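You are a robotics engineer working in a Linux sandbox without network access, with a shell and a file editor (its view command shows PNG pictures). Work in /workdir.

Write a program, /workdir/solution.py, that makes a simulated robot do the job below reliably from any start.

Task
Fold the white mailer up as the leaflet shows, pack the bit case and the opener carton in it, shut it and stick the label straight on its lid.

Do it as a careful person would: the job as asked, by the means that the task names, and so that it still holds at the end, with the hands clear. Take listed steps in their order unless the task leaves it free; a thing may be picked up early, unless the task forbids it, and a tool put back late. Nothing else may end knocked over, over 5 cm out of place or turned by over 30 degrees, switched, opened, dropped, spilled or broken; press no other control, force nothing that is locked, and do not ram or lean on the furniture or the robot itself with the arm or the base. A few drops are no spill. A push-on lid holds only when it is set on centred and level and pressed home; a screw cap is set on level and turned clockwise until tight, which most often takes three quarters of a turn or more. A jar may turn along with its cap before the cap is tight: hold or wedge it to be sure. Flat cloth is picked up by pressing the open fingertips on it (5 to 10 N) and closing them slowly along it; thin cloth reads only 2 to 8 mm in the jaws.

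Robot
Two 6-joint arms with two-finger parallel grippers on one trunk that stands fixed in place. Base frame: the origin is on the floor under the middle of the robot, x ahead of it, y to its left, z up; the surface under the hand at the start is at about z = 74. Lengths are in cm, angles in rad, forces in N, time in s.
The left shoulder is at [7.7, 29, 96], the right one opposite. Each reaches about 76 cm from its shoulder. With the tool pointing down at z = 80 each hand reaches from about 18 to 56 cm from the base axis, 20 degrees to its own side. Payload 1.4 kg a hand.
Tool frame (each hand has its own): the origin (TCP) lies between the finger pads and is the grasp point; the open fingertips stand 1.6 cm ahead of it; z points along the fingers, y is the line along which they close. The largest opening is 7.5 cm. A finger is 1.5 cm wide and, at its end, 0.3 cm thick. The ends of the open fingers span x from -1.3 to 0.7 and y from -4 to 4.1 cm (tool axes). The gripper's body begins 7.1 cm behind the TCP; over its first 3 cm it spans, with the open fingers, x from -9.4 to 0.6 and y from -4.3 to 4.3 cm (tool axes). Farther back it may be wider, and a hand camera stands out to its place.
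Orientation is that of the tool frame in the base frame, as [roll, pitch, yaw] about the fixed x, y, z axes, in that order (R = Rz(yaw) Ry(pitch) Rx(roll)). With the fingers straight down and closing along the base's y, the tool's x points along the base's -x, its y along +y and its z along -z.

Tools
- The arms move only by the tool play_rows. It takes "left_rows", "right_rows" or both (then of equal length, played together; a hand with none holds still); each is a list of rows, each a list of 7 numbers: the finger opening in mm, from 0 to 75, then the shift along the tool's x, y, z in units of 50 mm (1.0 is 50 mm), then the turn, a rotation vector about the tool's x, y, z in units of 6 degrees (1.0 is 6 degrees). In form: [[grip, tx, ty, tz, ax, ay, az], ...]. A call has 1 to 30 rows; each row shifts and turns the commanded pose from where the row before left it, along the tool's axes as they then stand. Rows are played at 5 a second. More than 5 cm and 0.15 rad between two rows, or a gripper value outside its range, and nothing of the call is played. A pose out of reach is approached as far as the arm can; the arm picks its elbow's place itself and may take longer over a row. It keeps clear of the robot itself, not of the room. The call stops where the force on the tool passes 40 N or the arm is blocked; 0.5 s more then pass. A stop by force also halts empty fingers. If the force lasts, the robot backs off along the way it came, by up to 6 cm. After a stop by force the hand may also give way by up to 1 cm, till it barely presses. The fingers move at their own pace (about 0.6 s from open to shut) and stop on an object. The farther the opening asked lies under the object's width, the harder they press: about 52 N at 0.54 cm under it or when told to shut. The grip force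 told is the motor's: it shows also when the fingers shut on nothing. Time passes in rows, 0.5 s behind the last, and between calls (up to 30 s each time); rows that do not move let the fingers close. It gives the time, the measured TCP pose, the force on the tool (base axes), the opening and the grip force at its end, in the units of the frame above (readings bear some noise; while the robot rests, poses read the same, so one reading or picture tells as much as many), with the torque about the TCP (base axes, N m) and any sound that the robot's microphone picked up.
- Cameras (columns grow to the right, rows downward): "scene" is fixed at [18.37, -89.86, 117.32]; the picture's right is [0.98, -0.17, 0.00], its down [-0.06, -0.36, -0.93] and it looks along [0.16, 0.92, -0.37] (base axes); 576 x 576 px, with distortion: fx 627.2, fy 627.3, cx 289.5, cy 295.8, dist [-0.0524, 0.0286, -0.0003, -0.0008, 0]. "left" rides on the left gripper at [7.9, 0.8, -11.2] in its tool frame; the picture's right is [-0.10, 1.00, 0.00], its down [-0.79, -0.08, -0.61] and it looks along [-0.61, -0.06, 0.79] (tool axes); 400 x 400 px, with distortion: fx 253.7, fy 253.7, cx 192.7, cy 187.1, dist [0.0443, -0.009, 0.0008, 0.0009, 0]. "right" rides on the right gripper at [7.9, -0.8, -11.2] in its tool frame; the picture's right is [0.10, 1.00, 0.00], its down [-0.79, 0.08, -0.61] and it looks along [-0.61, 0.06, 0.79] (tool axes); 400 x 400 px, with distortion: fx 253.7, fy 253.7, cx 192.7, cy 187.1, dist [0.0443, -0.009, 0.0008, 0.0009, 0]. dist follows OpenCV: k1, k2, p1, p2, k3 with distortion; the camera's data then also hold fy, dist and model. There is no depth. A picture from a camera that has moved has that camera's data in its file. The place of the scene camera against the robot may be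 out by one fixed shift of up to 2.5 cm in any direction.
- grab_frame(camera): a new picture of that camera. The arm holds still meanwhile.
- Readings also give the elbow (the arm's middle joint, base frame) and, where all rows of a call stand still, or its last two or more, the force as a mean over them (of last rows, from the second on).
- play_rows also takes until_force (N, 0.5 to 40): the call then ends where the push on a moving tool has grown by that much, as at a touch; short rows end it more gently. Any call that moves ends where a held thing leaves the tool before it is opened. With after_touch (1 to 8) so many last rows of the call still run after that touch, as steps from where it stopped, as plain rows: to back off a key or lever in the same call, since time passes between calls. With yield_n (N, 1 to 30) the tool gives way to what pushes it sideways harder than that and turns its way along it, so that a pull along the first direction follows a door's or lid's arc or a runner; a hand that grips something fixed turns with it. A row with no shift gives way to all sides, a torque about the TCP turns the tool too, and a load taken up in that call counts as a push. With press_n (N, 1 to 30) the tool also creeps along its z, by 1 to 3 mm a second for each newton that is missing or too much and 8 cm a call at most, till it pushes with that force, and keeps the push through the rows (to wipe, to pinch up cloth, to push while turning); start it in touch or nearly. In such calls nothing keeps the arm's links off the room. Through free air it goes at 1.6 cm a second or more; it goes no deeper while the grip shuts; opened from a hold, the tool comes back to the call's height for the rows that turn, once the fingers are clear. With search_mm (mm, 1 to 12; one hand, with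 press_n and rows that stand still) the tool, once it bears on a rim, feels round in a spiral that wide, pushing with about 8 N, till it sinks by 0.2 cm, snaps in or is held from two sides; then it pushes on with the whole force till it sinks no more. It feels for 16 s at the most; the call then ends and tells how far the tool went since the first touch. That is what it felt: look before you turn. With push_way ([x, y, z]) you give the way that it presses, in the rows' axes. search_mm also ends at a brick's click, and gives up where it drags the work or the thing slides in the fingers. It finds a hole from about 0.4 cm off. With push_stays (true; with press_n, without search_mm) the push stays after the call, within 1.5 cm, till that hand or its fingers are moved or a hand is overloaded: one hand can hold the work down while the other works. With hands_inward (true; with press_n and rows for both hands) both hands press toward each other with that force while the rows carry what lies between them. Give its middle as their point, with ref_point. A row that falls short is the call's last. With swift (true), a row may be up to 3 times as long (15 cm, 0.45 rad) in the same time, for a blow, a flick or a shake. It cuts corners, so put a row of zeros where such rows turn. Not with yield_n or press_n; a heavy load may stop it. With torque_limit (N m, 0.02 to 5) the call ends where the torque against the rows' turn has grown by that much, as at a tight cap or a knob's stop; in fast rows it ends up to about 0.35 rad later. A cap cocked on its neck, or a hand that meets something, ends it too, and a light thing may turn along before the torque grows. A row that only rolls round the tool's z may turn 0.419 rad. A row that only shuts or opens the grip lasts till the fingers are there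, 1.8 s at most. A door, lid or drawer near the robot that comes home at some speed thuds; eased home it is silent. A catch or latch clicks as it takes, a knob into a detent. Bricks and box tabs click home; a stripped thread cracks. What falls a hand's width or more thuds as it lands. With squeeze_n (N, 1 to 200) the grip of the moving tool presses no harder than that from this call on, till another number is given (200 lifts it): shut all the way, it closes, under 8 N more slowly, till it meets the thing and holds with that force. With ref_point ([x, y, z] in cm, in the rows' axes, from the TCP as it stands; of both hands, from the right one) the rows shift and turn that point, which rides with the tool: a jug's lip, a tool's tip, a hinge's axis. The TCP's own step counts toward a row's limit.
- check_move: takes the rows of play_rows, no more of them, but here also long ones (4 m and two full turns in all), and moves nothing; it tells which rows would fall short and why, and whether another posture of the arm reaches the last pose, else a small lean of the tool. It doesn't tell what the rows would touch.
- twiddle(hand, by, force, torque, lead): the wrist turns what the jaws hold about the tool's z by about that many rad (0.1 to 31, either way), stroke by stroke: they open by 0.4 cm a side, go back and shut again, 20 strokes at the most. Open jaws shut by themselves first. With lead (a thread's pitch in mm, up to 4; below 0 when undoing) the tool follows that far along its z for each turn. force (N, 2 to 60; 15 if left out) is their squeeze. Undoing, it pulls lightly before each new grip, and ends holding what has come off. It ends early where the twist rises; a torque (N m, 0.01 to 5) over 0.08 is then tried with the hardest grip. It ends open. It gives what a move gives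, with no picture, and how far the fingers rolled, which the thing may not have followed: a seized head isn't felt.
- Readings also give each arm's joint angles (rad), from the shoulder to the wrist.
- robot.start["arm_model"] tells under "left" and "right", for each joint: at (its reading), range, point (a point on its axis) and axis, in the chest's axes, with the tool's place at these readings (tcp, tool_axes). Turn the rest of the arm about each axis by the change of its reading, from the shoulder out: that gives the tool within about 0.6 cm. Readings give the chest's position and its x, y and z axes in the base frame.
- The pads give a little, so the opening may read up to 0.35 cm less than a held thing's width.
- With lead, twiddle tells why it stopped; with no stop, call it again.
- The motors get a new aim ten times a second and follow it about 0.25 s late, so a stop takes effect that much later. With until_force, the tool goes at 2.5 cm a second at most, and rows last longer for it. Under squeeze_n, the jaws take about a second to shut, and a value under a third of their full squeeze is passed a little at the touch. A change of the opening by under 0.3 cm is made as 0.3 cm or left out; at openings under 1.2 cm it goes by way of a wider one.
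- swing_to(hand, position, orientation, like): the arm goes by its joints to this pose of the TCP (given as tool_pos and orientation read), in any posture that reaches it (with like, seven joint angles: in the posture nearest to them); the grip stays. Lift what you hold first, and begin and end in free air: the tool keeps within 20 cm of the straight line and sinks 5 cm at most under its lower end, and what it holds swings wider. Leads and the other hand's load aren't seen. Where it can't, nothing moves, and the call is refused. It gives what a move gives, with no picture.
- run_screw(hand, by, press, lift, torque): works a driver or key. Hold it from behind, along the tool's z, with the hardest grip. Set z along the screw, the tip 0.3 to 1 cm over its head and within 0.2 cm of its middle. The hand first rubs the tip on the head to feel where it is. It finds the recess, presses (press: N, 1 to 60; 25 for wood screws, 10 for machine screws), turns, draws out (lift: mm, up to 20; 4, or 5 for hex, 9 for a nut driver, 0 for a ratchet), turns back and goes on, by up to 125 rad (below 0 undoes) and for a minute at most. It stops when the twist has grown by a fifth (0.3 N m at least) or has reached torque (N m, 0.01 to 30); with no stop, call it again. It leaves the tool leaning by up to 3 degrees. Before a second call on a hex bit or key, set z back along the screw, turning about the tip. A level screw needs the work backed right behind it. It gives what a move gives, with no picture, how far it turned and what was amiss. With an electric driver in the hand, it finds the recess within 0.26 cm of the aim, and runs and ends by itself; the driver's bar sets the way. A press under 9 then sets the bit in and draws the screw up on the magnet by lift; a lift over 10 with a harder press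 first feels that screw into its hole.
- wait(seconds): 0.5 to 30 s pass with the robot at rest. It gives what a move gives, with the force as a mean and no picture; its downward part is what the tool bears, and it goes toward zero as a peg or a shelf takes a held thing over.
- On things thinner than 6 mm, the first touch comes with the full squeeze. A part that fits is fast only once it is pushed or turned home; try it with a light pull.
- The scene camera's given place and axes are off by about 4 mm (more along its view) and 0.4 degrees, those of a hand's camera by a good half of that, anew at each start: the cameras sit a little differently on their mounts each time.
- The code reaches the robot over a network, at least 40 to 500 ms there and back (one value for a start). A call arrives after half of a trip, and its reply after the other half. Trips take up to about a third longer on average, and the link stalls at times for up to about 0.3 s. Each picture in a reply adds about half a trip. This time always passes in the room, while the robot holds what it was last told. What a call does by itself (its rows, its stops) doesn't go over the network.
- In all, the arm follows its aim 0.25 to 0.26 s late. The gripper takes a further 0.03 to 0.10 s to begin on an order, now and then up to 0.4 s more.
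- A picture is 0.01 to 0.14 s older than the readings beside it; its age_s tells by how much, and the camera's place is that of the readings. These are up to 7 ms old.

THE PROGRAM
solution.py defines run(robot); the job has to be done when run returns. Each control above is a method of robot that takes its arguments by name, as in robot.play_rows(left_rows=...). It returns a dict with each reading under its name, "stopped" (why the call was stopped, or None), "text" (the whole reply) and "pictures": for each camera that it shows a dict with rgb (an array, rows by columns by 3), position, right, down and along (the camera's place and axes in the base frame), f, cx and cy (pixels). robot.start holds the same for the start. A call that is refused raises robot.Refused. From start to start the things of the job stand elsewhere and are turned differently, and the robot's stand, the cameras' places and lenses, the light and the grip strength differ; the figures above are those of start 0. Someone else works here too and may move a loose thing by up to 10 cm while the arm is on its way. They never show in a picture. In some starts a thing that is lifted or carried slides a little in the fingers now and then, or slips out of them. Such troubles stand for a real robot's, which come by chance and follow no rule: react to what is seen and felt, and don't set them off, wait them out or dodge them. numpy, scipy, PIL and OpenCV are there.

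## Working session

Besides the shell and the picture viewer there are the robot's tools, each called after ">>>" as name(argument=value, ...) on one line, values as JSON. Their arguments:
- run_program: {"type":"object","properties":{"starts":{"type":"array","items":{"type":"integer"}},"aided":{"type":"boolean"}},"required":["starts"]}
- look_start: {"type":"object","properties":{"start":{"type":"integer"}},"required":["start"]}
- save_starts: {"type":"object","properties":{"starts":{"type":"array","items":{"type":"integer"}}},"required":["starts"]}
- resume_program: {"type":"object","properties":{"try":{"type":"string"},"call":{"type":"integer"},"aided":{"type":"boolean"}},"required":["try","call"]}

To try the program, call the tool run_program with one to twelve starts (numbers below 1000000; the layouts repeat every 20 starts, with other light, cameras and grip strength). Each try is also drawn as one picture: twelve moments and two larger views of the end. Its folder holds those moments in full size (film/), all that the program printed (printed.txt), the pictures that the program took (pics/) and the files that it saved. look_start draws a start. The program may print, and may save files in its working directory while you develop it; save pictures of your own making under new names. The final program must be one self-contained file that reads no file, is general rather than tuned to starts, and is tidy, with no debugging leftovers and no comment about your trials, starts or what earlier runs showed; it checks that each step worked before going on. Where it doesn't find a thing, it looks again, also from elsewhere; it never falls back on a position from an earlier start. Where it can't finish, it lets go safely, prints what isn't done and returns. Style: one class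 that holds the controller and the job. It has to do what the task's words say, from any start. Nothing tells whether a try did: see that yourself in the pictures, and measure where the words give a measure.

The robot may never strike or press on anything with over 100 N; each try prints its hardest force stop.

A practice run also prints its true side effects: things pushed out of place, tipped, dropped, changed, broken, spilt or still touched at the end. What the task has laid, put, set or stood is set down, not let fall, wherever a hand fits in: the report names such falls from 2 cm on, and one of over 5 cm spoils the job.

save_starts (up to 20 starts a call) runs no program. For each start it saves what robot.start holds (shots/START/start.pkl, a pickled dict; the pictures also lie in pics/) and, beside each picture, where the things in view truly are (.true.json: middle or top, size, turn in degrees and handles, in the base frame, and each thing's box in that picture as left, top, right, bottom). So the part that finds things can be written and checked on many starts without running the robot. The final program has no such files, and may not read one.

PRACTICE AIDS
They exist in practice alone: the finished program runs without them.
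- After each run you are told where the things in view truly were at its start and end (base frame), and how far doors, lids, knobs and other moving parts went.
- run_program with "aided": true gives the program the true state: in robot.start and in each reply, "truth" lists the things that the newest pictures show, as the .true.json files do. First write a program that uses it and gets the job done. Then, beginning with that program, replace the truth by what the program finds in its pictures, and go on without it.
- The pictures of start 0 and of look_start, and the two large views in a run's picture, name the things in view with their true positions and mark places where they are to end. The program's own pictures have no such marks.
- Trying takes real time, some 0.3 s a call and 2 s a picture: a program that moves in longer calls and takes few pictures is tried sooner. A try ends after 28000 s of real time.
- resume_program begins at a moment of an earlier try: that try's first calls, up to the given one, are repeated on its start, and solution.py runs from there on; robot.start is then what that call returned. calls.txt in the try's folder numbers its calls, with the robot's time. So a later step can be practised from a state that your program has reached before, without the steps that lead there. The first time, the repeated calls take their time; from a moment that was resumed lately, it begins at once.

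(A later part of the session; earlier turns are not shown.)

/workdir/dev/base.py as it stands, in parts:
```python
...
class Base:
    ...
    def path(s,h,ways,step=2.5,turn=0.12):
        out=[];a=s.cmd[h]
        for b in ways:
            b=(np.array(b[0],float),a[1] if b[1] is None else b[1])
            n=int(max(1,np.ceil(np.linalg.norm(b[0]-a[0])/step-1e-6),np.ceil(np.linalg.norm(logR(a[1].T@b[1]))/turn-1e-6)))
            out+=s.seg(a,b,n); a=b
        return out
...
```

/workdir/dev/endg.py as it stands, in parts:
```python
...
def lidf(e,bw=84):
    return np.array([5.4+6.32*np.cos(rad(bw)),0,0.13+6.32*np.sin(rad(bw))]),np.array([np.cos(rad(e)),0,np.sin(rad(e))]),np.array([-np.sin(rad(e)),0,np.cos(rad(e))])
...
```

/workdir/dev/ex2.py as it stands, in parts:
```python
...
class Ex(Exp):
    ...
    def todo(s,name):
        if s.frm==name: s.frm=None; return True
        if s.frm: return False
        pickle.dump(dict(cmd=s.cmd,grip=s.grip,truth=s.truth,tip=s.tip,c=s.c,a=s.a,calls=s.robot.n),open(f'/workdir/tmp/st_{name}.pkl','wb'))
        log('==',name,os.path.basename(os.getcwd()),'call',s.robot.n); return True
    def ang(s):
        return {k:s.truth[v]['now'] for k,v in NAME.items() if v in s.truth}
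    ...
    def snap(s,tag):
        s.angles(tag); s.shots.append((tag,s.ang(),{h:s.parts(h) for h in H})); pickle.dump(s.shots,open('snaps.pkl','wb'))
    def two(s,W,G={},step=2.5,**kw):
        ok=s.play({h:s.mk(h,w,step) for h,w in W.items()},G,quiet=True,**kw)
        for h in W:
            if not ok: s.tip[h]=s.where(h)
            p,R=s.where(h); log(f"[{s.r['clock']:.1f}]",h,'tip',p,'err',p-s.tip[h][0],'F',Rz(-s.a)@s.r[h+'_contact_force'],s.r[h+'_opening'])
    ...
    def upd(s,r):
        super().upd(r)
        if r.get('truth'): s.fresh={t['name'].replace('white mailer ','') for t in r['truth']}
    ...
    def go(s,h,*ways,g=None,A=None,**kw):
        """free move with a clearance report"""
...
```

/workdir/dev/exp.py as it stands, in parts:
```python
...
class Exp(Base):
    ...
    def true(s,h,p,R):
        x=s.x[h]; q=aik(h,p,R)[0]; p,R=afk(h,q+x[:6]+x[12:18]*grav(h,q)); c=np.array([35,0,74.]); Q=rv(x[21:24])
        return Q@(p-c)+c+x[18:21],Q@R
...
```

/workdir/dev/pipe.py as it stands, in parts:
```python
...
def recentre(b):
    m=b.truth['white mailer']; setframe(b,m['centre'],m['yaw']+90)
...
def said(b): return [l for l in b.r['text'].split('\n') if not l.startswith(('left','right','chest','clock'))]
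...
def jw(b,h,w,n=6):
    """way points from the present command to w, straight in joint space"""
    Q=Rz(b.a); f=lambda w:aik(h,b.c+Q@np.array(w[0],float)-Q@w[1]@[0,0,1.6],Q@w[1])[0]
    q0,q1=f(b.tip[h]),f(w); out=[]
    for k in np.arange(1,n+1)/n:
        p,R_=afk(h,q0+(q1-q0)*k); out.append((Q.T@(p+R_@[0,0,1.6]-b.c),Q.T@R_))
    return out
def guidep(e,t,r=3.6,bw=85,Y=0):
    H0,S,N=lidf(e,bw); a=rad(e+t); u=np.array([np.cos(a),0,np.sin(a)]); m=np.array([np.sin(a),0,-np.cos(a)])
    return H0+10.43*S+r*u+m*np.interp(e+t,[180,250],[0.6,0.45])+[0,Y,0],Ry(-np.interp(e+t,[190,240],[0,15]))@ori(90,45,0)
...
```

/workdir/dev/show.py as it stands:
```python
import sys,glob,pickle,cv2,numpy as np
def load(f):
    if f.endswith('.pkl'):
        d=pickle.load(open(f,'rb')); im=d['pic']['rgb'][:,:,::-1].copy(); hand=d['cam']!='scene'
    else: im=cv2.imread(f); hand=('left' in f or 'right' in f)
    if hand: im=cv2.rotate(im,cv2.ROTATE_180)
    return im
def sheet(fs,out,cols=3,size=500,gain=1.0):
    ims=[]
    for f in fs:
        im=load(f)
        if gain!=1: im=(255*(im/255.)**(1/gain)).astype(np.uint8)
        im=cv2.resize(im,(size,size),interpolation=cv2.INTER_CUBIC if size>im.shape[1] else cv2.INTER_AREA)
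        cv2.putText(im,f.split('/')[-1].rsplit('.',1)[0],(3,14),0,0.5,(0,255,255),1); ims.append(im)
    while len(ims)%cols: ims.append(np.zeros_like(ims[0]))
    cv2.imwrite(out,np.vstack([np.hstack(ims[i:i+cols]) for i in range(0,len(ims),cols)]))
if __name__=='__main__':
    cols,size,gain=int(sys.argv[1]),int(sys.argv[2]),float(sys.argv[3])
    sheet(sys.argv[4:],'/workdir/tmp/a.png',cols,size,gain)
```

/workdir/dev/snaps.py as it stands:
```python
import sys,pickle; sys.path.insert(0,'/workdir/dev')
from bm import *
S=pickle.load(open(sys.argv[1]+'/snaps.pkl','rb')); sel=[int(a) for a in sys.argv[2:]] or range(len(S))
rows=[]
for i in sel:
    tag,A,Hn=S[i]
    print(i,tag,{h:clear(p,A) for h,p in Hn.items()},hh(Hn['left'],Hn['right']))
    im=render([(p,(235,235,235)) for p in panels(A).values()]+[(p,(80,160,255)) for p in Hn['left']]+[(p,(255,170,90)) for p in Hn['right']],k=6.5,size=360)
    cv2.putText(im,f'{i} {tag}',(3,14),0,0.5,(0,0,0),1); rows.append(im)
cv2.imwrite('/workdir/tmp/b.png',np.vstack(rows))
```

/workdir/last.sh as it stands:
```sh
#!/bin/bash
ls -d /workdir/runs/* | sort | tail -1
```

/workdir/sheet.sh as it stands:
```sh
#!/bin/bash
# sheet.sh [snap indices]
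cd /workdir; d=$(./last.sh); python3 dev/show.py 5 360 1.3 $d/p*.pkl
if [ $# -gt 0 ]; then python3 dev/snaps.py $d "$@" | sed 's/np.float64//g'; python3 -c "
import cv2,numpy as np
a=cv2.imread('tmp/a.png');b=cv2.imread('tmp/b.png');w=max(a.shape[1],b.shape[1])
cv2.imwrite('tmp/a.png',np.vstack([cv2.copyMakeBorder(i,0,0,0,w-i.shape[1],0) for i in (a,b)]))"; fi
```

View /workdir/runs/091_start11/film.png

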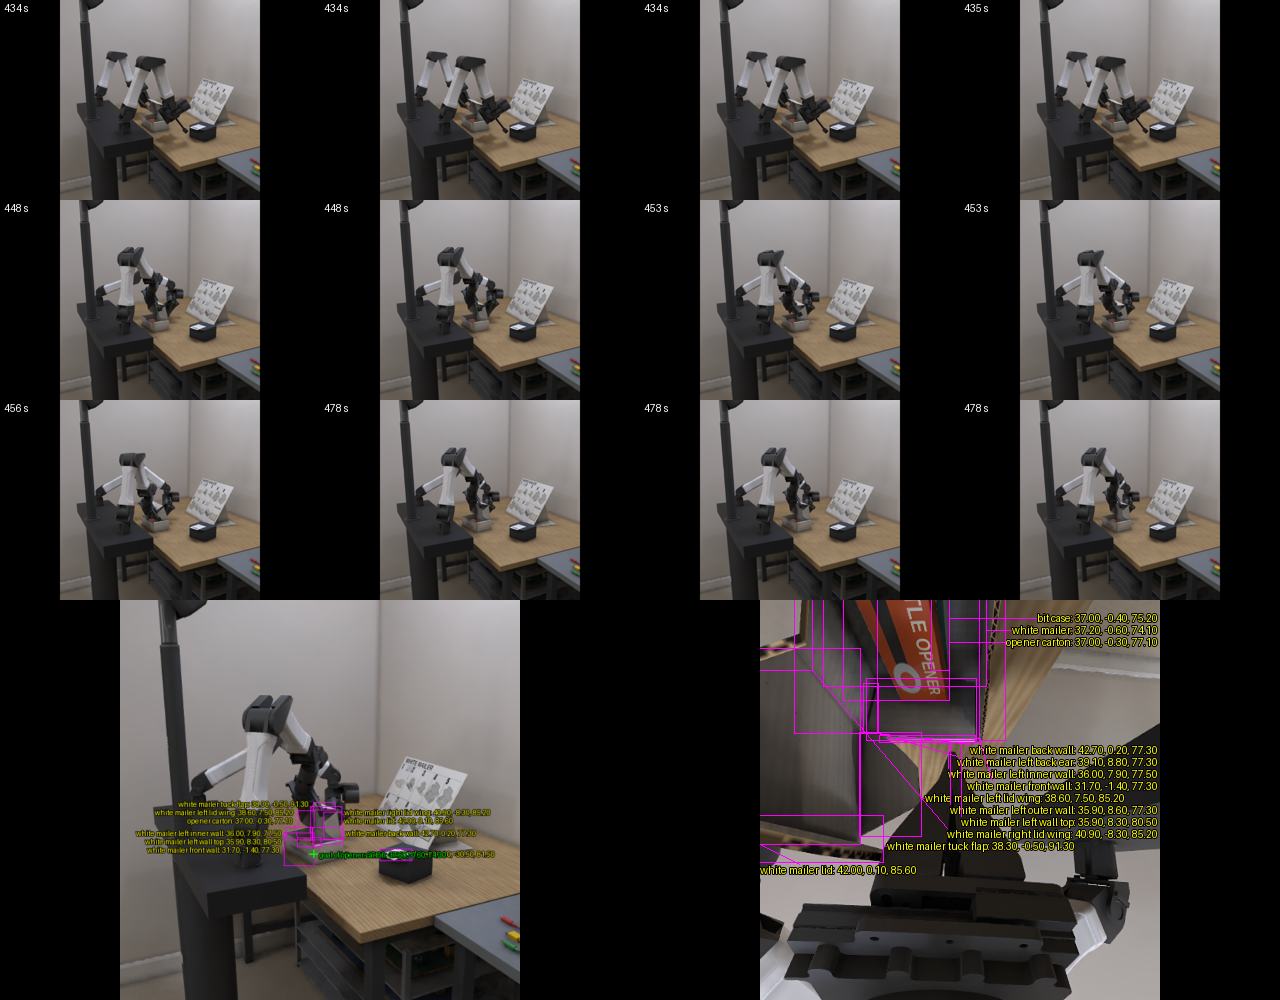

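View /workdir/tmp/a.png

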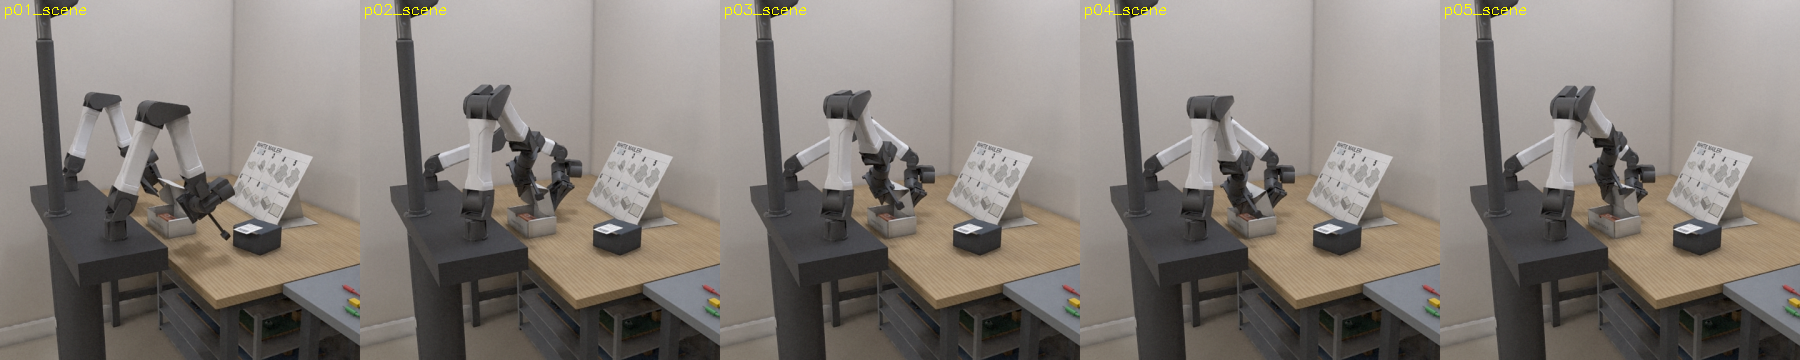

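```bash
cd /workdir; cat >> dev/pipe.py <<'E'
def stepShut(b):
    b.pic('scene'); recentre(b); A=b.ang(); e=A['back']+A['lid']; t=A['tuck']; o=Ry(28)@ori(-90,45,0); b.snap('start')
    p,q=guidep(e,t,r=2)
    b.go(L,*jw(b,L,([12,14,9],ori(-90,45,0))),([12,6,6],Ry(10)@ori(-90,45,0)),([10,1,4],o),g=0)
    b.go(R,*jw(b,R,(p+[0,-14,1],q)),(p+[0,-4,2],q),g=0)
    b.mv(L,([7.5,0,2.5],o),([6.3,0,2.5],o),step=0.7); b.snap('backed')
    b.mv(R,(p+[0,0,0.7],q))
    for x in np.linspace(e,145,9):
        b.mv(R,guidep(x,t+(x-e)*0.25,r=2),step=1); b.snap('%d'%x)
    b.pic('right'); b.pic('left')
E
```

```text
(no output)
```

>>> resume_program(try="087_start11", call=188, aided=true)

```text
start 11: the program ran to its end; ended at 458 s after 16 calls; force stops 0; side effects: swap box flap is still touched; picture: runs/092_start11/film.png
truly, at the start (base frame, cm): white mailer middle [37.8, 2.7, 74.1], turned -87.0 degrees; bit case middle [37.4, 34.9, 74.9], turned -164.0 degrees; white mailer inside top [38.2, 2.7, 74.3], turned -87.0 degrees; opener carton middle [54.1, 35.6, 74.9], turned -175.0 degrees; label middle [50.2, -30.5, 81.5], turned -74.0 degrees; white mailer left inner wall middle [36.9, 22.1, 74.1], turned to 0.0 degrees (shut 90.0, open 0.0); white mailer left wall top middle [37.0, 18.6, 74.1], turned to 0.0 degrees (shut 90.0, open 0.0); white mailer left outer wall middle [37.2, 15.1, 74.1], turned to -0.0 degrees (shut 90.0, open 0.0); white mailer left front ear middle [28.8, 13.6, 74.1], turned to -0.0 degrees (shut 90.0, open 0.0); white mailer left back ear middle [45.6, 14.4, 74.1], turned to 0.0 degrees (shut 90.0, open 0.0); white mailer left lid wing middle [54.2, 14.0, 74.1], turned to 0.0 degrees (shut 90.0, open 0.0);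 white mailer front wall middle [29.3, 2.3, 74.1], turned to 0.0 degrees (shut 90.0, open 0.0); white mailer back wall middle [46.3, 3.1, 74.1], turned to -0.0 degrees (shut 90.0, open 0.0); label feeder middle [54.3, -29.3, 77.7], turned -74.0 degrees; white mailer right inner wall middle [38.7, -16.7, 74.1], turned to 0.0 degrees (shut 90.0, open 0.0); white mailer lid middle [54.7, 3.5, 74.1], turned to -0.0 degrees (shut 90.0, open 0.0)
truly, at the end (base frame, cm): white mailer middle [36.5, 0.2, 74.1], turned -89.0 degrees; bit case middle [36.2, 0.4, 75.2], turned 91.0 degrees; opener carton middle [36.3, 0.5, 77.1], turned 95.0 degrees; label middle [50.2, -30.5, 81.5], turned -74.0 degrees; white mailer back wall middle [42.1, 0.3, 77.3], turned to 87.0 degrees (shut 90.0, open 0.0); white mailer tuck flap middle [36.3, 0.2, 90.1], turned to 79.9 degrees (shut 90.0, open 0.0); white mailer left back ear middle [39.5, 9.3, 77.3], turned to 89.5 degrees (shut 90.0, open 0.0); white mailer lid middle [40.7, 0.3, 85.5], turned to 20.3 degrees (shut 90.0, open 0.0); white mailer left inner wall middle [36.3, 8.8, 77.5], turned to 99.0 degrees (shut 90.0, open 0.0); white mailer front wall middle [30.9, 0.0, 77.3], turned to 86.8 degrees (shut 90.0, open 0.0); white mailer right lid wing middle [38.6, -7.9, 84.8], turned to 92.4 degrees (shut 90.0, open 0.0); white mailer left outer wall middle [36.3, 9.5, 77.3], turned to 89.6 degrees (shut 90.0, open 0.0); white mailer left wall top middle [36.3, 9.2, 80.5], turned to 80.3 degrees (shut 90.0, open 0.0); white mailer left lid wing middle [38.3, 8.1, 84.8], turned to 97.8 degrees (shut 90.0, open 0.0); white mailer right wall top middle [36.7, -8.8, 80.5], turned to 81.5 degrees (shut 90.0, open 0.0); white mailer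 left front ear middle [33.1, 9.1, 77.3], turned to 89.5 degrees (shut 90.0, open 0.0)
truly, parts that move: white mailer left inner wall turns from 90 (shut) to 0 (open) degrees: 0 at the start, 0 to 99 on the way, 99 at the end; white mailer left wall top turns from 90 (shut) to 0 (open) degrees: 0 at the start, 0 to 80.3 on the way, 80.3 at the end; white mailer left outer wall turns from 90 (shut) to 0 (open) degrees: -0 at the start, -0 to 89.6 on the way, 89.6 at the end; white mailer left front ear turns from 90 (shut) to 0 (open) degrees: -0 at the start, -0 to 89.5 on the way, 89.5 at the end; white mailer left back ear turns from 90 (shut) to 0 (open) degrees: 0 at the start, 0 to 89.5 on the way, 89.5 at the end; white mailer left lid wing turns from 90 (shut) to 0 (open) degrees: 0 at the start, 0 to 98 on the way, 97.8 at the end; white mailer front wall turns from 90 (shut) to 0 (open) degrees: 0 at the start, 0 to 86.8 on the way, 86.8 at the end; white mailer back wall turns from 90 (shut) to 0 (open) degrees: -0 at the start, -0 to 87 on the way, 87 at the end
```

```bash
cd /workdir; cat $(./last.sh)/log.txt | cut -c1-200; ./sheet.sh 4 7 10
```

```text
    start front=87? back=87 lid=18 tuck=57 Lwing=98 Rwing=92 | box [0.  0.  0.1] 0 0
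[439.5] left tip [10.2  1.3  4. ] err [0.2 0.3 0. ] [ 0. -0.  0.] F [-8.  1.  1.] 0.0
[443.9] right tip [ 1.7 -3.9 19.7] err [0.2 0.1 0. ] [ 0.  0. -0.] F [-4. -2. -1.] 0.0
[446.1] left tip [6.2 0.1 2.1] err [-0.1  0.1 -0.4] [ 0. -0. -0.] F [ 6. -0. -2.] 0.0
    backed front=87 back=87 lid=18 tuck=57 Lwing=98 Rwing=92 | box [0.  0.  0.1] 0 0
[447.2] right tip [ 1.6 -0.1 18.4] err [ 0.  -0.1 -0. ] [-0.  0. -0.] F [-4. -1. -1.] 0.0
[448.1] right tip [ 1.6 -0.  17.8] err [ 0.  -0.   0.1] [-0.  0. -0.] F [1. 0. 2.] 0.0
    105 front=87 back=87 lid=18 tuck=57 Lwing=98 Rwing=92 | box [0.  0.  0.1] 0 0
[449.2] right tip [ 0.7 -0.  17.2] err [ 0.2 -0.   0. ] [-0.  0. -0.] F [1. 0. 0.] 0.0
    110 front=87 back=87 lid=21 tuck=57 Lwing=98 Rwing=92 | box [0.  0.  0.1] 0 0
[450.4] right tip [-0.3  0.2 16.7] err [0.1 0.2 0. ] [ 0. -0.  0.] F [4. 2. 1.] 0.0
    115 front=87 back=87 lid=26 tuck=59 Lwing=98 Rwing=92 | box [0.  0.  0.1] 0 0
[451.5] right tip [-1.2  0.3 16. ] err [0.  0.3 0. ] [0. 0. 0.] F [3. 1. 0.] 0.0
    120 front=87 back=87 lid=30 tuck=63 Lwing=98 Rwing=92 | box [0.  0.  0.1] 0 0
[452.7] right tip [-2.   0.3 15.3] err [0.1 0.3 0. ] [0. 0. 0.] F [5. 2. 1.] 0.0
    125 front=87 back=87 lid=35 tuck=67 Lwing=98 Rwing=92 | box [0.  0.  0.1] 0 0
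[453.8] right tip [-3.   0.3 14.6] err [-0.1  0.3  0.1] [1. 1. 0.] F [3. 2. 2.] 0.0
    130 front=87 back=87 lid=35 tuck=76 Lwing=98 Rwing=92 | box [0.  0.  0.1] 0 0
[454.9] right tip [-3.6  0.2 13.7] err [-0.1  0.2  0. ] [0. 1. 0.] F [3. 1. 2.] 0.0
    135 front=87 back=87 lid=35 tuck=86 Lwing=98 Rwing=92 | box [0.  0.  0.1] 0 0
[456.1] right tip [-4.2  0.3 12.6] err [-0.1  0.3 -0.1] [0. 1. 0.] F [3. 2. 2.] 0.0
    140 front=87 back=87 lid=35 tuck=93 Lwing=98 Rwing=92 | box [0.  0.  0.1] 0 0
[457.2] right tip [-4.6  0.2 11.7] err [-0.   0.2 -0.1] [-0.  1.  0.] F [ 0. -1.  1.] 0.0
    145 front=87 back=87 lid=20 tuck=80 Lwing=98 Rwing=92 | box [0.  0.  0.1] 0 0
== shut5 092_start11 call 204
4 115 {'left': {'back': ('tip', (0.1)), 'lid': ('body', (0.3))}, 'right': {'tuck': ('tip', (-0.2))}} ((6.7), 'body', 'tip')
7 130 {'left': {'back': ('tip', (0.1)), 'lid': ('mid', (0.6))}, 'right': {'tuck': ('tip', (-0.2))}} ((7.9), 'body', 'body')
10 145 {'left': {'back': ('tip', (0.1)), 'lid': ('body', (0.2))}, 'right': {'tuck': ('mid', (0.1))}} ((7.5), 'fore', 'body')
```

```bash
cd /workdir; cat >> dev/pipe.py <<'E'
def pushp(e,s=8,F=0,Y=1.2,bw=87,off=0.6):
    H0,S,N=lidf(e,bw); return H0+s*S-N*off+[0,Y,0],ori(-90,45,0),[0,0,-F]
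def stepShut(b):
    b.pic('scene'); recentre(b); A=b.ang(); e=A['back']+A['lid']; t=A['tuck']; b.snap('start')
    G=lambda e,t,r=3.8:guidep(e,t,r,bw=87,Y=-1.2)
    p,q=G(e,t,1.2)
    b.go(L,*jw(b,L,([10,12,14],ori(-90,45,0))),pushp(e,off=2.5)[:2],g=0)
    b.go(R,*jw(b,R,(p+[0,-14,1],q)),(p+[0,-4,2],q),g=0)
    b.mv(R,(p+[0,0,0.7],q),*[G(x,t+(x-e)*0.35,1.2) for x in np.linspace(e,126,5)],step=1); b.snap('126')
    b.mv(L,pushp(122,off=2),pushp(122),pushp(128),step=0.8); b.snap('L128')
    b.two({L:[pushp(x) for x in (132,136,140)],R:[G(x,t+8,1.2) for x in (130,132,134)]},step=0.8); b.snap('140')
    b.mv(R,G(136,t-12,2.5),G(140,t-10),G(140,t),step=1); b.snap('moved')
    b.mv(R,*[G(140,x) for x in np.linspace(t,106,6)],step=0.7); b.pic('scene'); b.snap('106')
    for x,y in ((146,106),(151,106),(156,104),(160,102)):
        b.two({L:[pushp(x)],R:[G(x,y)]},step=0.5); b.snap('%d'%x)
    b.todo('in5')
    b.mv(R,(b.tip[R][0]+[-1.5,0,0.3],None),([-8,-8,12],None),step=1); b.snap('off')
    b.mv(L,pushp(167),pushp(174),step=0.5); b.snap('174'); b.mv(L,pushp(180),pushp(180,F=15),step=0.5); b.snap('pressed'); log(said(b)); b.upd(b.robot.wait(seconds=6))
    b.mv(L,pushp(180),pushp(170),step=0.5); b.snap('rel'); b.mv(L,pushp(160),pushp(130),step=0.7); b.snap('rel'); b.upd(b.robot.wait(seconds=3)); b.pic('scene'); b.snap('later')
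E
```

```text
(no output)
```

>>> resume_program(try="087_start11", call=188, aided=true)

```text
start 11: the program ran to its end; ended at 481 s after 21 calls; force stops 0; side effects: none; picture: runs/093_start11/film.png
truly, at the start (base frame, cm): white mailer middle [37.8, 2.7, 74.1], turned -87.0 degrees; bit case middle [37.4, 34.9, 74.9], turned -164.0 degrees; white mailer inside top [38.2, 2.7, 74.3], turned -87.0 degrees; opener carton middle [54.1, 35.6, 74.9], turned -175.0 degrees; label middle [50.2, -30.5, 81.5], turned -74.0 degrees; white mailer left inner wall middle [36.9, 22.1, 74.1], turned to 0.0 degrees (shut 90.0, open 0.0); white mailer left wall top middle [37.0, 18.6, 74.1], turned to 0.0 degrees (shut 90.0, open 0.0); white mailer left outer wall middle [37.2, 15.1, 74.1], turned to -0.0 degrees (shut 90.0, open 0.0); white mailer left front ear middle [28.8, 13.6, 74.1], turned to -0.0 degrees (shut 90.0, open 0.0); white mailer left back ear middle [45.6, 14.4, 74.1], turned to 0.0 degrees (shut 90.0, open 0.0); white mailer left lid wing middle [54.2, 14.0, 74.1], turned to 0.0 degrees (shut 90.0, open 0.0); white mailer front wall middle [29.3, 2.3, 74.1], turned to 0.0 degrees (shut 90.0, open 0.0); white mailer back wall middle [46.3, 3.1, 74.1], turned to -0.0 degrees (shut 90.0, open 0.0); label feeder middle [54.3, -29.3, 77.7], turned -74.0 degrees; white mailer right inner wall middle [38.7, -16.7, 74.1], turned to 0.0 degrees (shut 90.0, open 0.0); white mailer lid middle [54.7, 3.5, 74.1], turned to -0.0 degrees (shut 90.0, open 0.0)
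truly, at the end (base frame, cm): white mailer middle [36.3, 0.2, 74.1], turned -89.0 degrees; label middle [50.2, -30.5, 81.5], turned -74.0 degrees; white mailer lid middle [36.6, 0.2, 80.2], turned to 93.6 degrees (shut 90.0, open 0.0); white mailer left wall top middle [36.1, 9.2, 80.5], turned to 80.3 degrees (shut 90.0, open 0.0); white mailer right wall top middle [36.5, -8.9, 80.5], turned to 81.5 degrees (shut 90.0, open 0.0); white mailer right front ear middle [33.3, -8.9, 77.3], turned to 89.5 degrees (shut 90.0, open 0.0); white mailer left lid wing middle [36.4, 8.1, 77.9], turned to 97.8 degrees (shut 90.0, open 0.0); white mailer back wall middle [41.8, 0.3, 77.3], turned to 89.0 degrees (shut 90.0, open 0.0); white mailer right lid wing middle [36.9, -7.9, 77.9], turned to 92.4 degrees (shut 90.0, open 0.0); white mailer left inner wall middle [36.1, 8.8, 77.5], turned to 99.0 degrees (shut 90.0, open 0.0); white mailer right inner wall middle [36.5, -8.5, 77.5], turned to 97.8 degrees (shut 90.0, open 0.0); white mailer right outer wall middle [36.5, -9.2, 77.3], turned to 89.6 degrees (shut 90.0, open 0.0); white mailer left back ear middle [39.1, 9.3, 77.2], turned to 89.5 degrees (shut 90.0, open 0.0); white mailer left outer wall middle [36.1, 9.5, 77.3], turned to 89.6 degrees (shut 90.0, open 0.0); white mailer tuck flap middle [31.3, 0.0, 77.2], turned to 85.7 degrees (shut 90.0, open 0.0); white mailer front wall middle [30.7, 0.0, 77.3], turned to 86.2 degrees (shut 90.0, open 0.0)
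truly, parts that move: white mailer left inner wall turns from 90 (shut) to 0 (open) degrees: 0 at the start, 0 to 99 on the way, 99 at the end; white mailer left wall top turns from 90 (shut) to 0 (open) degrees: 0 at the start, 0 to 80.3 on the way, 80.3 at the end; white mailer left outer wall turns from 90 (shut) to 0 (open) degrees: -0 at the start, -0 to 89.6 on the way, 89.6 at the end; white mailer left front ear turns from 90 (shut) to 0 (open) degrees: -0 at the start, -0 to -0 on the way, -0 at the end; white mailer left back ear turns from 90 (shut) to 0 (open) degrees: 0 at the start, 0 to 89.5 on the way, 89.5 at the end; white mailer left lid wing turns from 90 (shut) to 0 (open) degrees: 0 at the start, 0 to 98 on the way, 97.8 at the end; white mailer front wall turns from 90 (shut) to 0 (open) degrees: 0 at the start, 0 to 86.8 on the way, 86.2 at the end; white mailer back wall turns from 90 (shut) to 0 (open) degrees: -0 at the start, -0 to 89 on the way, 89 at the end
```

```bash
cd /workdir; cat $(./last.sh)/log.txt | cut -c1-200
```

```text
    start front=87? back=87 lid=18 tuck=57 Lwing=98 Rwing=92 | box [0.  0.  0.1] 0 0
[439.0] left tip [ 6.   1.4 14.7] err [-0.1  0.2 -0.1] [ 0.  0. -0.] F [-1. -0. -2.] 0.0
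[443.6] right tip [ 2.4 -5.1 19.5] err [0.3 0.1 0.1] [ 0.  0. -0.] F [-5. -1. -0.] 0.0
[447.1] right tip [-1.7 -0.8 15.4] err [-0.   0.4  0.2] [1. 0. 0.] F [3. 1. 2.] 0.0
    126 front=87 back=87 lid=36 tuck=63 Lwing=98 Rwing=92 | box [0.  0.  0.1] 0 0
[449.5] left tip [ 1.7  1.  13.2] err [ 0.4 -0.2  0.1] [-0. -1.  0.] F [ 4. -0.  1.] 0.0
    L128 front=87 back=87 lid=36 tuck=63 Lwing=98 Rwing=92 | box [0.  0.  0.1] 0 0
[451.0] left tip [ 0.5  0.9 12.2] err [ 0.5 -0.3  0.1] F [ 3.9 -0.9  0.6] 0.0
[451.0] right tip [-3.  -1.1 14.1] err [-0.2  0.1  0. ] F [2.7 1.2 1. ] 0.0
    140 front=87 back=89 lid=44 tuck=63 Lwing=98 Rwing=92 | box [0.  0.  0.1] 0 0
[453.0] right tip [-6.3 -1.1 12.5] err [-0.2  0.1 -0. ] [0. 1. 0.] F [2. 1. 1.] 0.0
    moved front=87 back=89 lid=44 tuck=70 Lwing=98 Rwing=92 | box [0.  0.  0.1] 0 0
[454.9] right tip [-4.8 -1.1  9.8] err [-0.5  0.1 -0. ] [0. 1. 0.] F [-0.  1.  2.] 0.0
    106 front=87 back=89 lid=44 tuck=103 Lwing=98 Rwing=92 | box [0.  0.  0.1] 0 0
[456.6] left tip [ 0.   0.9 11.5] err [ 0.6 -0.3  0.1] F [1.5 1.6 2. ] 0.0
[456.6] right tip [-5.1 -1.1  8.7] err [-0.5  0.1 -0.1] F [-0.8 -0.7  3. ] 0.0
    146 front=87 back=89 lid=50 tuck=104 Lwing=98 Rwing=92 | box [0.  0.  0.1] 0 0
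[457.8] left tip [-0.5  1.  11. ] err [ 0.5 -0.2  0.1] F [ 4.4 -0.2  0.7] 0.0
[457.8] right tip [-5.2 -1.   7.7] err [-0.5  0.2 -0.2] F [-1.9 -0.7  3.1] 0.0
    151 front=87 back=89 lid=55 tuck=104 Lwing=98 Rwing=92 | box [0.  0.  0.1] 0 0
[458.9] left tip [-0.8  0.9 10.5] err [ 0.6 -0.3  0.3] F [1.4 0.3 2.6] 0.0
[458.9] right tip [-5.5 -1.   6.9] err [-0.6  0.2 -0.1] F [-1.  -1.1  3.3] 0.0
    156 front=87 back=89 lid=60 tuck=102 Lwing=98 Rwing=92 | box [0.  0.  0.1] 0 0
[460.0] left tip [-1.   0.7 10.1] err [ 0.6 -0.5  0.4] F [1.  0.5 3.3] 0.0
[460.0] right tip [-5.4 -0.8  6.4] err [-0.4  0.4  0.1] F [-0.  -0.3  3.1] 0.0
    160 front=87 back=89 lid=63 tuck=103 Lwing=98 Rwing=92 | box [0.  0.  0.1] 0 0
== in5 093_start11 call 201
[463.0] right tip [-7.9 -8.  11.9] err [ 0.1  0.  -0.1] [-0.  0. -0.] F [ 0.  2. -2.] 0.0
    off front=86 back=89 lid=62 tuck=100 Lwing=98 Rwing=92 | box [-0.2 -0.1  0.1] 0 0
[464.5] left tip [-1.2  0.4  8.6] err [ 1.  -0.8  0.7] [-2. -3. -0.] F [0. 1. 5.] 0.0
    174 front=86 back=89 lid=74 tuck=98 Lwing=98 Rwing=92 | box [-0.2 -0.1  0.1] 0 0
[466.3] left tip [-1.9  1.7  6.2] err [ 0.3  0.5 -0.9] [ 2. -1.  1.] F [ 1.  2. 12.] 0.0
    pressed front=86 back=89 lid=94 tuck=86 Lwing=98 Rwing=92 | box [-0.2  0.   0.1] 0 0
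[]
[474.9] left tip [-1.9  1.1  8.1] err [ 0.1 -0.1 -0.3] [ 1. -0.  0.] F [-1. -1. -2.] 0.0
    rel front=86 back=89 lid=94 tuck=86 Lwing=98 Rwing=92 | box [-0.2  0.   0.1] 0 0
[477.3] left tip [ 1.3  1.1 12.9] err [ 0.3 -0.1 -0. ] [ 0. -0.  1.] F [-4.  1. -0.] 0.0
    rel front=86 back=89 lid=94 tuck=86 Lwing=98 Rwing=92 | box [-0.2  0.   0.1] 0 0
    later front=86 back=89 lid=94 tuck=86 Lwing=98 Rwing=92 | box [-0.2  0.   0.1] 0 0
== shut5 093_start11 call 209
```

```bash
cd /workdir; ls shots/11 shots/11/pics; python3 -c "
import json,glob
for f in glob.glob('shots/11/pics/*.true.json'):
    d=json.load(open(f))
    T=d if isinstance(d,list) else d.get('things',d)
    for t in T:
        if 'label' in str(t.get('name')) or 'lid' == t['name'][-3:] or 'inside' in t['name']: print(f[-22:],t)
"; ls tmp | head -100; ls runs/004_start11 | head -40
```

```text
shots/11:
pics
start.pkl

shots/11/pics:
000_left.json
000_left.png
000_left.true.json
000_right.json
000_right.png
000_right.true.json
000_scene.json
000_scene.png
000_scene.true.json
cs/000_scene.true.json {'name': 'white mailer inside', 'top': [38.2, 2.7, 74.3], 'size': [14.2, 8.1], 'yaw': -87.0}
cs/000_scene.true.json {'name': 'label', 'centre': [50.2, -30.5, 81.5], 'size': [5.8, 8.0, 0.0], 'yaw': -74.0, 'tilt': 0, 'foot_top_z': [81.4, 81.6], 'box': [374, 358, 420, 375]}
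cs/000_scene.true.json {'name': 'label feeder', 'centre': [54.3, -29.3, 77.7], 'size': [12.0, 11.8, 7.5], 'yaw': -74.0, 'tilt': 0, 'foot_top_z': [74.0, 81.5], 'box': [373, 349, 451, 409]}
cs/000_scene.true.json {'name': 'white mailer lid', 'centre': [54.7, 3.5, 74.1], 'moves': 'turns', 'axis': [0.05, -1.0, 0.0], 'pivot': [49.5, 3.2, 74.1], 'now': -0.0, 'shut_open': [90.0, 0.0], 'box': [302, 338, 372, 363]}
cs/000_right.true.json {'name': 'white mailer inside', 'top': [38.2, 2.7, 74.3], 'size': [14.2, 8.1], 'yaw': -87.0}
cs/000_right.true.json {'name': 'label', 'centre': [50.2, -30.5, 81.5], 'size': [5.8, 8.0, 0.0], 'yaw': -74.0, 'tilt': 0, 'foot_top_z': [81.4, 81.6], 'box': [226, 228, 254, 266]}
cs/000_right.true.json {'name': 'label feeder', 'centre': [54.3, -29.3, 77.7], 'size': [12.0, 11.8, 7.5], 'yaw': -74.0, 'tilt': 0, 'foot_top_z': [74.0, 81.5], 'box': [204, 209, 254, 287]}
cs/000_right.true.json {'name': 'white mailer lid', 'centre': [54.7, 3.5, 74.1], 'moves': 'turns', 'axis': [0.05, -1.0, 0.0], 'pivot': [49.5, 3.2, 74.1], 'now': -0.0, 'shut_open': [90.0, 0.0], 'box': [357, 224, 408, 263]}
ics/000_left.true.json {'name': 'white mailer inside', 'top': [38.2, 2.7, 74.3], 'size': [14.2, 8.1], 'yaw': -87.0}
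ics/000_left.true.json {'name': 'label', 'centre': [50.2, -30.5, 81.5], 'size': [5.8, 8.0, 0.0], 'yaw': -74.0, 'tilt': 0, 'foot_top_z': [81.4, 81.6]}
ics/000_left.true.json {'name': 'label feeder', 'centre': [54.3, -29.3, 77.7], 'size': [12.0, 11.8, 7.5], 'yaw': -74.0, 'tilt': 0, 'foot_top_z': [74.0, 81.5]}
ics/000_left.true.json {'name': 'white mailer lid', 'centre': [54.7, 3.5, 74.1], 'moves': 'turns', 'axis': [0.05, -1.0, 0.0], 'pivot': [49.5, 3.2, 74.1], 'now': -0.0, 'shut_open': [90.0, 0.0], 'box': [20, 171, 142, 225]}
a.png
b.png
cal.pkl
k.py
lay.pkl
log.txt
models.pkl
note
o1.txt
o2.txt
p1.py
q.py
r1.py
r2.py
r3.py
r4.py
r5.py
sc0.png
sc1.png
sc2.png
sc3.png
st_D.pkl
st_D2.pkl
st_E.pkl
st_E3.pkl
st_P2.pkl
st_T.pkl
st_T2.pkl
st_T3.pkl
st_back.pkl
st_back2.pkl
st_both.pkl
st_click.pkl
st_ears.pkl
st_ears2.pkl
st_ears3.pkl
st_ears4.pkl
st_end.pkl
st_front.pkl
st_half.pkl
st_half2.pkl
st_half3.pkl
st_half4.pkl
st_in5.pkl
st_left3.pkl
st_lid.pkl
st_noear.pkl
st_packed4.pkl
st_packed5.pkl
st_pinch3.pkl
st_ratchet.pkl
st_right4.pkl
st_roll.pkl
st_roof.pkl
st_rside.pkl
st_scoop.pkl
st_scoop2.pkl
st_scoop3.pkl
st_scoop4.pkl
st_seat3.pkl
st_seat4.pkl
st_shut5.pkl
st_side.pkl
st_tapped.pkl
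st_tip.pkl
st_wing.pkl
st_wings4.pkl
st_wings5.pkl
st_wrenched4.pkl
st_wrenched5.pkl
t.py
t1.py
calls.txt
film
film.png
p01_scene.pkl
p02_left.pkl
p03_left.pkl
p04_left.pkl
p05_left.pkl
p06_left.pkl
p07_left.pkl
p08_left.pkl
p09_left.pkl
p10_left.pkl
p11_left.pkl
p12_left.pkl
p13_left.pkl
p14_left.pkl
p15_left.pkl
p16_left.pkl
p17_left.pkl
p18_left.pkl
p19_left.pkl
p20_left.pkl
p21_left.pkl
p22_left.pkl
p23_left.pkl
p24_left.pkl
p25_left.pkl
p26_left.pkl
p27_left.pkl
p28_right.pkl
p29_right.pkl
p30_right.pkl
p31_right.pkl
p32_right.pkl
p33_right.pkl
p34_right.pkl
p35_right.pkl
p36_right.pkl
p37_right.pkl
```

View /workdir/runs/093_start11/film.png

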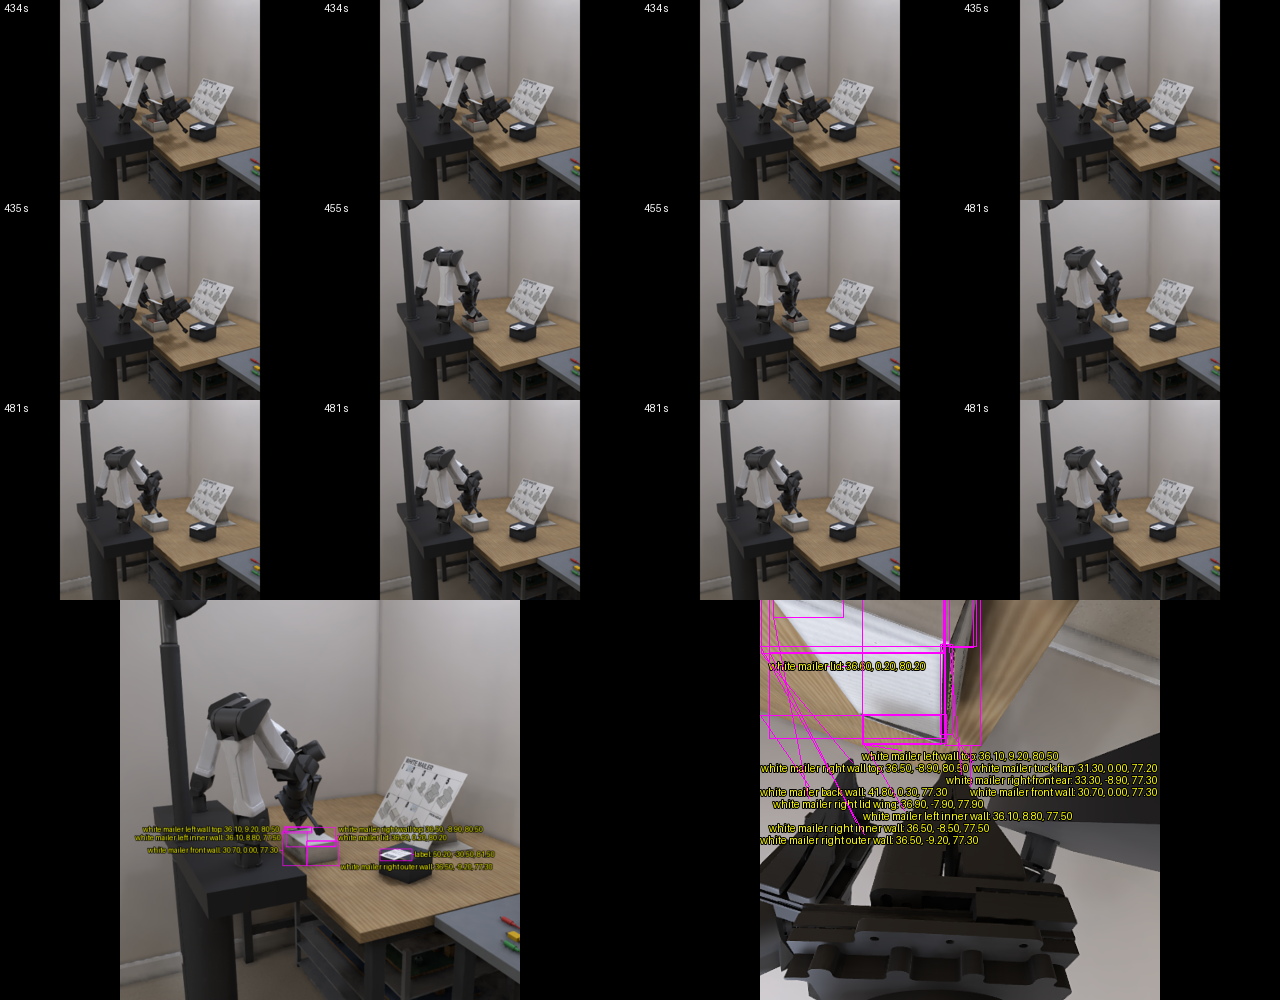

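```bash
cd /workdir; cat > solution.py <<'E'
import sys; sys.path.insert(0,'/workdir/dev')
from pipe import *
def run(robot):
    b=Ex(robot,11,'shut5'); b.quiet=[k+n for k in 'LR' for n in ('fear','bear','outer','inner','top')]
    b.todo('shut5')
    b.mv(L,*jw(b,L,([-2,26,16],ori(0,10,0))),free=True,g=75)
    b.mv(R,*jw(b,R,([-2,-2,12],ori(0,-10,0))),free=True,g=75); b.pic('right')
    b.mv(R,*jw(b,R,([11,-31,11],ori(15,-5,0))),free=True); b.pic('right')
    b.mv(R,*jw(b,R,([7,-26,6],ori(-30,25,0))),free=True); b.pic('right')
    b.mv(R,([7,-26,14],ori(-30,25,0)),*jw(b,R,([20,-6,14],ori(0,30,0))),free=True); b.pic('right')
    b.mv(R,*jw(b,R,([20,-14,14],ori(0,30,0))),free=True); b.pic('right')
E
```

```text
(no output)
```

>>> resume_program(try="093_start11", call=209, aided=true)

```text
start 11: the program ran to its end; ended at 506 s after 11 calls; force stops 0; side effects: none; picture: runs/094_start11/film.png
truly, at the start (base frame, cm): white mailer middle [37.8, 2.7, 74.1], turned -87.0 degrees; bit case middle [37.4, 34.9, 74.9], turned -164.0 degrees; white mailer inside top [38.2, 2.7, 74.3], turned -87.0 degrees; opener carton middle [54.1, 35.6, 74.9], turned -175.0 degrees; label middle [50.2, -30.5, 81.5], turned -74.0 degrees; white mailer left inner wall middle [36.9, 22.1, 74.1], turned to 0.0 degrees (shut 90.0, open 0.0); white mailer left wall top middle [37.0, 18.6, 74.1], turned to 0.0 degrees (shut 90.0, open 0.0); white mailer left outer wall middle [37.2, 15.1, 74.1], turned to -0.0 degrees (shut 90.0, open 0.0); white mailer left front ear middle [28.8, 13.6, 74.1], turned to -0.0 degrees (shut 90.0, open 0.0); white mailer left back ear middle [45.6, 14.4, 74.1], turned to 0.0 degrees (shut 90.0, open 0.0); white mailer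 left lid wing middle [54.2, 14.0, 74.1], turned to 0.0 degrees (shut 90.0, open 0.0); white mailer front wall middle [29.3, 2.3, 74.1], turned to 0.0 degrees (shut 90.0, open 0.0); white mailer back wall middle [46.3, 3.1, 74.1], turned to -0.0 degrees (shut 90.0, open 0.0); label feeder middle [54.3, -29.3, 77.7], turned -74.0 degrees; white mailer right inner wall middle [38.7, -16.7, 74.1], turned to 0.0 degrees (shut 90.0, open 0.0); white mailer lid middle [54.7, 3.5, 74.1], turned to -0.0 degrees (shut 90.0, open 0.0)
truly, at the end (base frame, cm): white mailer middle [36.3, 0.2, 74.1], turned -89.0 degrees; label middle [50.2, -30.5, 81.5], turned -74.0 degrees; label feeder middle [54.3, -29.3, 77.7], turned -74.0 degrees; white mailer left wall top middle [36.1, 9.2, 80.5], turned to 80.3 degrees (shut 90.0, open 0.0); white mailer right wall top middle [36.5, -8.9, 80.5], turned to 81.5 degrees (shut 90.0, open 0.0); white mailer left outer wall middle [36.1, 9.5, 77.3], turned to 89.6 degrees (shut 90.0, open 0.0); white mailer left inner wall middle [36.1, 8.8, 77.5], turned to 99.0 degrees (shut 90.0, open 0.0); white mailer left back ear middle [39.1, 9.3, 77.2], turned to 89.5 degrees (shut 90.0, open 0.0); white mailer left lid wing middle [36.4, 8.1, 77.9], turned to 97.8 degrees (shut 90.0, open 0.0); white mailer right outer wall middle [36.5, -9.2, 77.3], turned to 89.6 degrees (shut 90.0, open 0.0); white mailer back wall middle [41.8, 0.3, 77.3], turned to 89.0 degrees (shut 90.0, open 0.0); white mailer right inner wall middle [36.5, -8.5, 77.5], turned to 97.8 degrees (shut 90.0, open 0.0); white mailer lid middle [36.6, 0.2, 80.2], turned to 93.6 degrees (shut 90.0, open 0.0); white mailer leaflet middle [81.3, 0.9, 87.3], turned -96.0 degrees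; white mailer tuck flap middle [31.3, 0.0, 77.2], turned to 85.7 degrees (shut 90.0, open 0.0); white mailer front wall middle [30.7, 0.0, 77.3], turned to 86.2 degrees (shut 90.0, open 0.0)
truly, parts that move: white mailer left inner wall turns from 90 (shut) to 0 (open) degrees: 0 at the start, 0 to 99 on the way, 99 at the end; white mailer left wall top turns from 90 (shut) to 0 (open) degrees: 0 at the start, 0 to 80.3 on the way, 80.3 at the end; white mailer left outer wall turns from 90 (shut) to 0 (open) degrees: -0 at the start, -0 to 89.6 on the way, 89.6 at the end; white mailer left front ear turns from 90 (shut) to 0 (open) degrees: -0 at the start, -0 to 89.5 on the way, 89.5 at the end; white mailer left back ear turns from 90 (shut) to 0 (open) degrees: 0 at the start, 0 to 89.5 on the way, 89.5 at the end; white mailer left lid wing turns from 90 (shut) to 0 (open) degrees: 0 at the start, 0 to 98 on the way, 97.8 at the end; white mailer front wall turns from 90 (shut) to 0 (open) degrees: 0 at the start, 0 to 86.8 on the way, 86.2 at the end; white mailer back wall turns from 90 (shut) to 0 (open) degrees: -0 at the start, -0 to 89 on the way, 89 at the end
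```

```bash
cd /workdir; cat $(./last.sh)/log.txt | cut -c1-200; cat dev/show.py; python3 dev/show.py 3 640 1.3 $(./last.sh)/p*.pkl
```

```text
[485.7] left tip [-1.9 25.6 15.9] err [ 0.1 -0.4 -0.1] [-0. -0. -0.] F [ 3. -2. -0.] 7.47
[490.5] right tip [-2.  -2.  11.9] err [ 0.   0.  -0.1] [ 0.  0. -0.] F [-2. -3. -1.] 7.47
[495.3] right tip [ 10.8 -31.1  11.1] err [-0.2 -0.1  0.1] [-0.  0. -0.] F [-6.  1. -0.] 7.47
[498.7] right tip [  7.  -26.    5.9] err [-0.  -0.  -0.1] [-0.  0.  1.] F [ 2. -1. -1.] 7.47
[503.4] right tip [20.1 -6.3 14.3] err [ 0.1 -0.3  0.3] [-0. -1. -1.] F [-7. -5. -2.] 7.47
[505.7] right tip [ 19.8 -14.   13.8] err [-0.2  0.  -0.2] [-0.  0. -0.] F [8. 3. 1.] 7.47
import sys,glob,pickle,cv2,numpy as np
def load(f):
    if f.endswith('.pkl'):
        d=pickle.load(open(f,'rb')); im=d['pic']['rgb'][:,:,::-1].copy(); hand=d['cam']!='scene'
    else: im=cv2.imread(f); hand=('left' in f or 'right' in f)
    if hand: im=cv2.rotate(im,cv2.ROTATE_180)
    return im
def sheet(fs,out,cols=3,size=500,gain=1.0):
    ims=[]
    for f in fs:
        im=load(f)
        if gain!=1: im=(255*(im/255.)**(1/gain)).astype(np.uint8)
        im=cv2.resize(im,(size,size),interpolation=cv2.INTER_CUBIC if size>im.shape[1] else cv2.INTER_AREA)
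        cv2.putText(im,f.split('/')[-1].rsplit('.',1)[0],(3,14),0,0.5,(0,255,255),1); ims.append(im)
    while len(ims)%cols: ims.append(np.zeros_like(ims[0]))
    cv2.imwrite(out,np.vstack([np.hstack(ims[i:i+cols]) for i in range(0,len(ims),cols)]))
if __name__=='__main__':
    cols,size,gain=int(sys.argv[1]),int(sys.argv[2]),float(sys.argv[3])
    sheet(sys.argv[4:],'/workdir/tmp/a.png',cols,size,gain)
```

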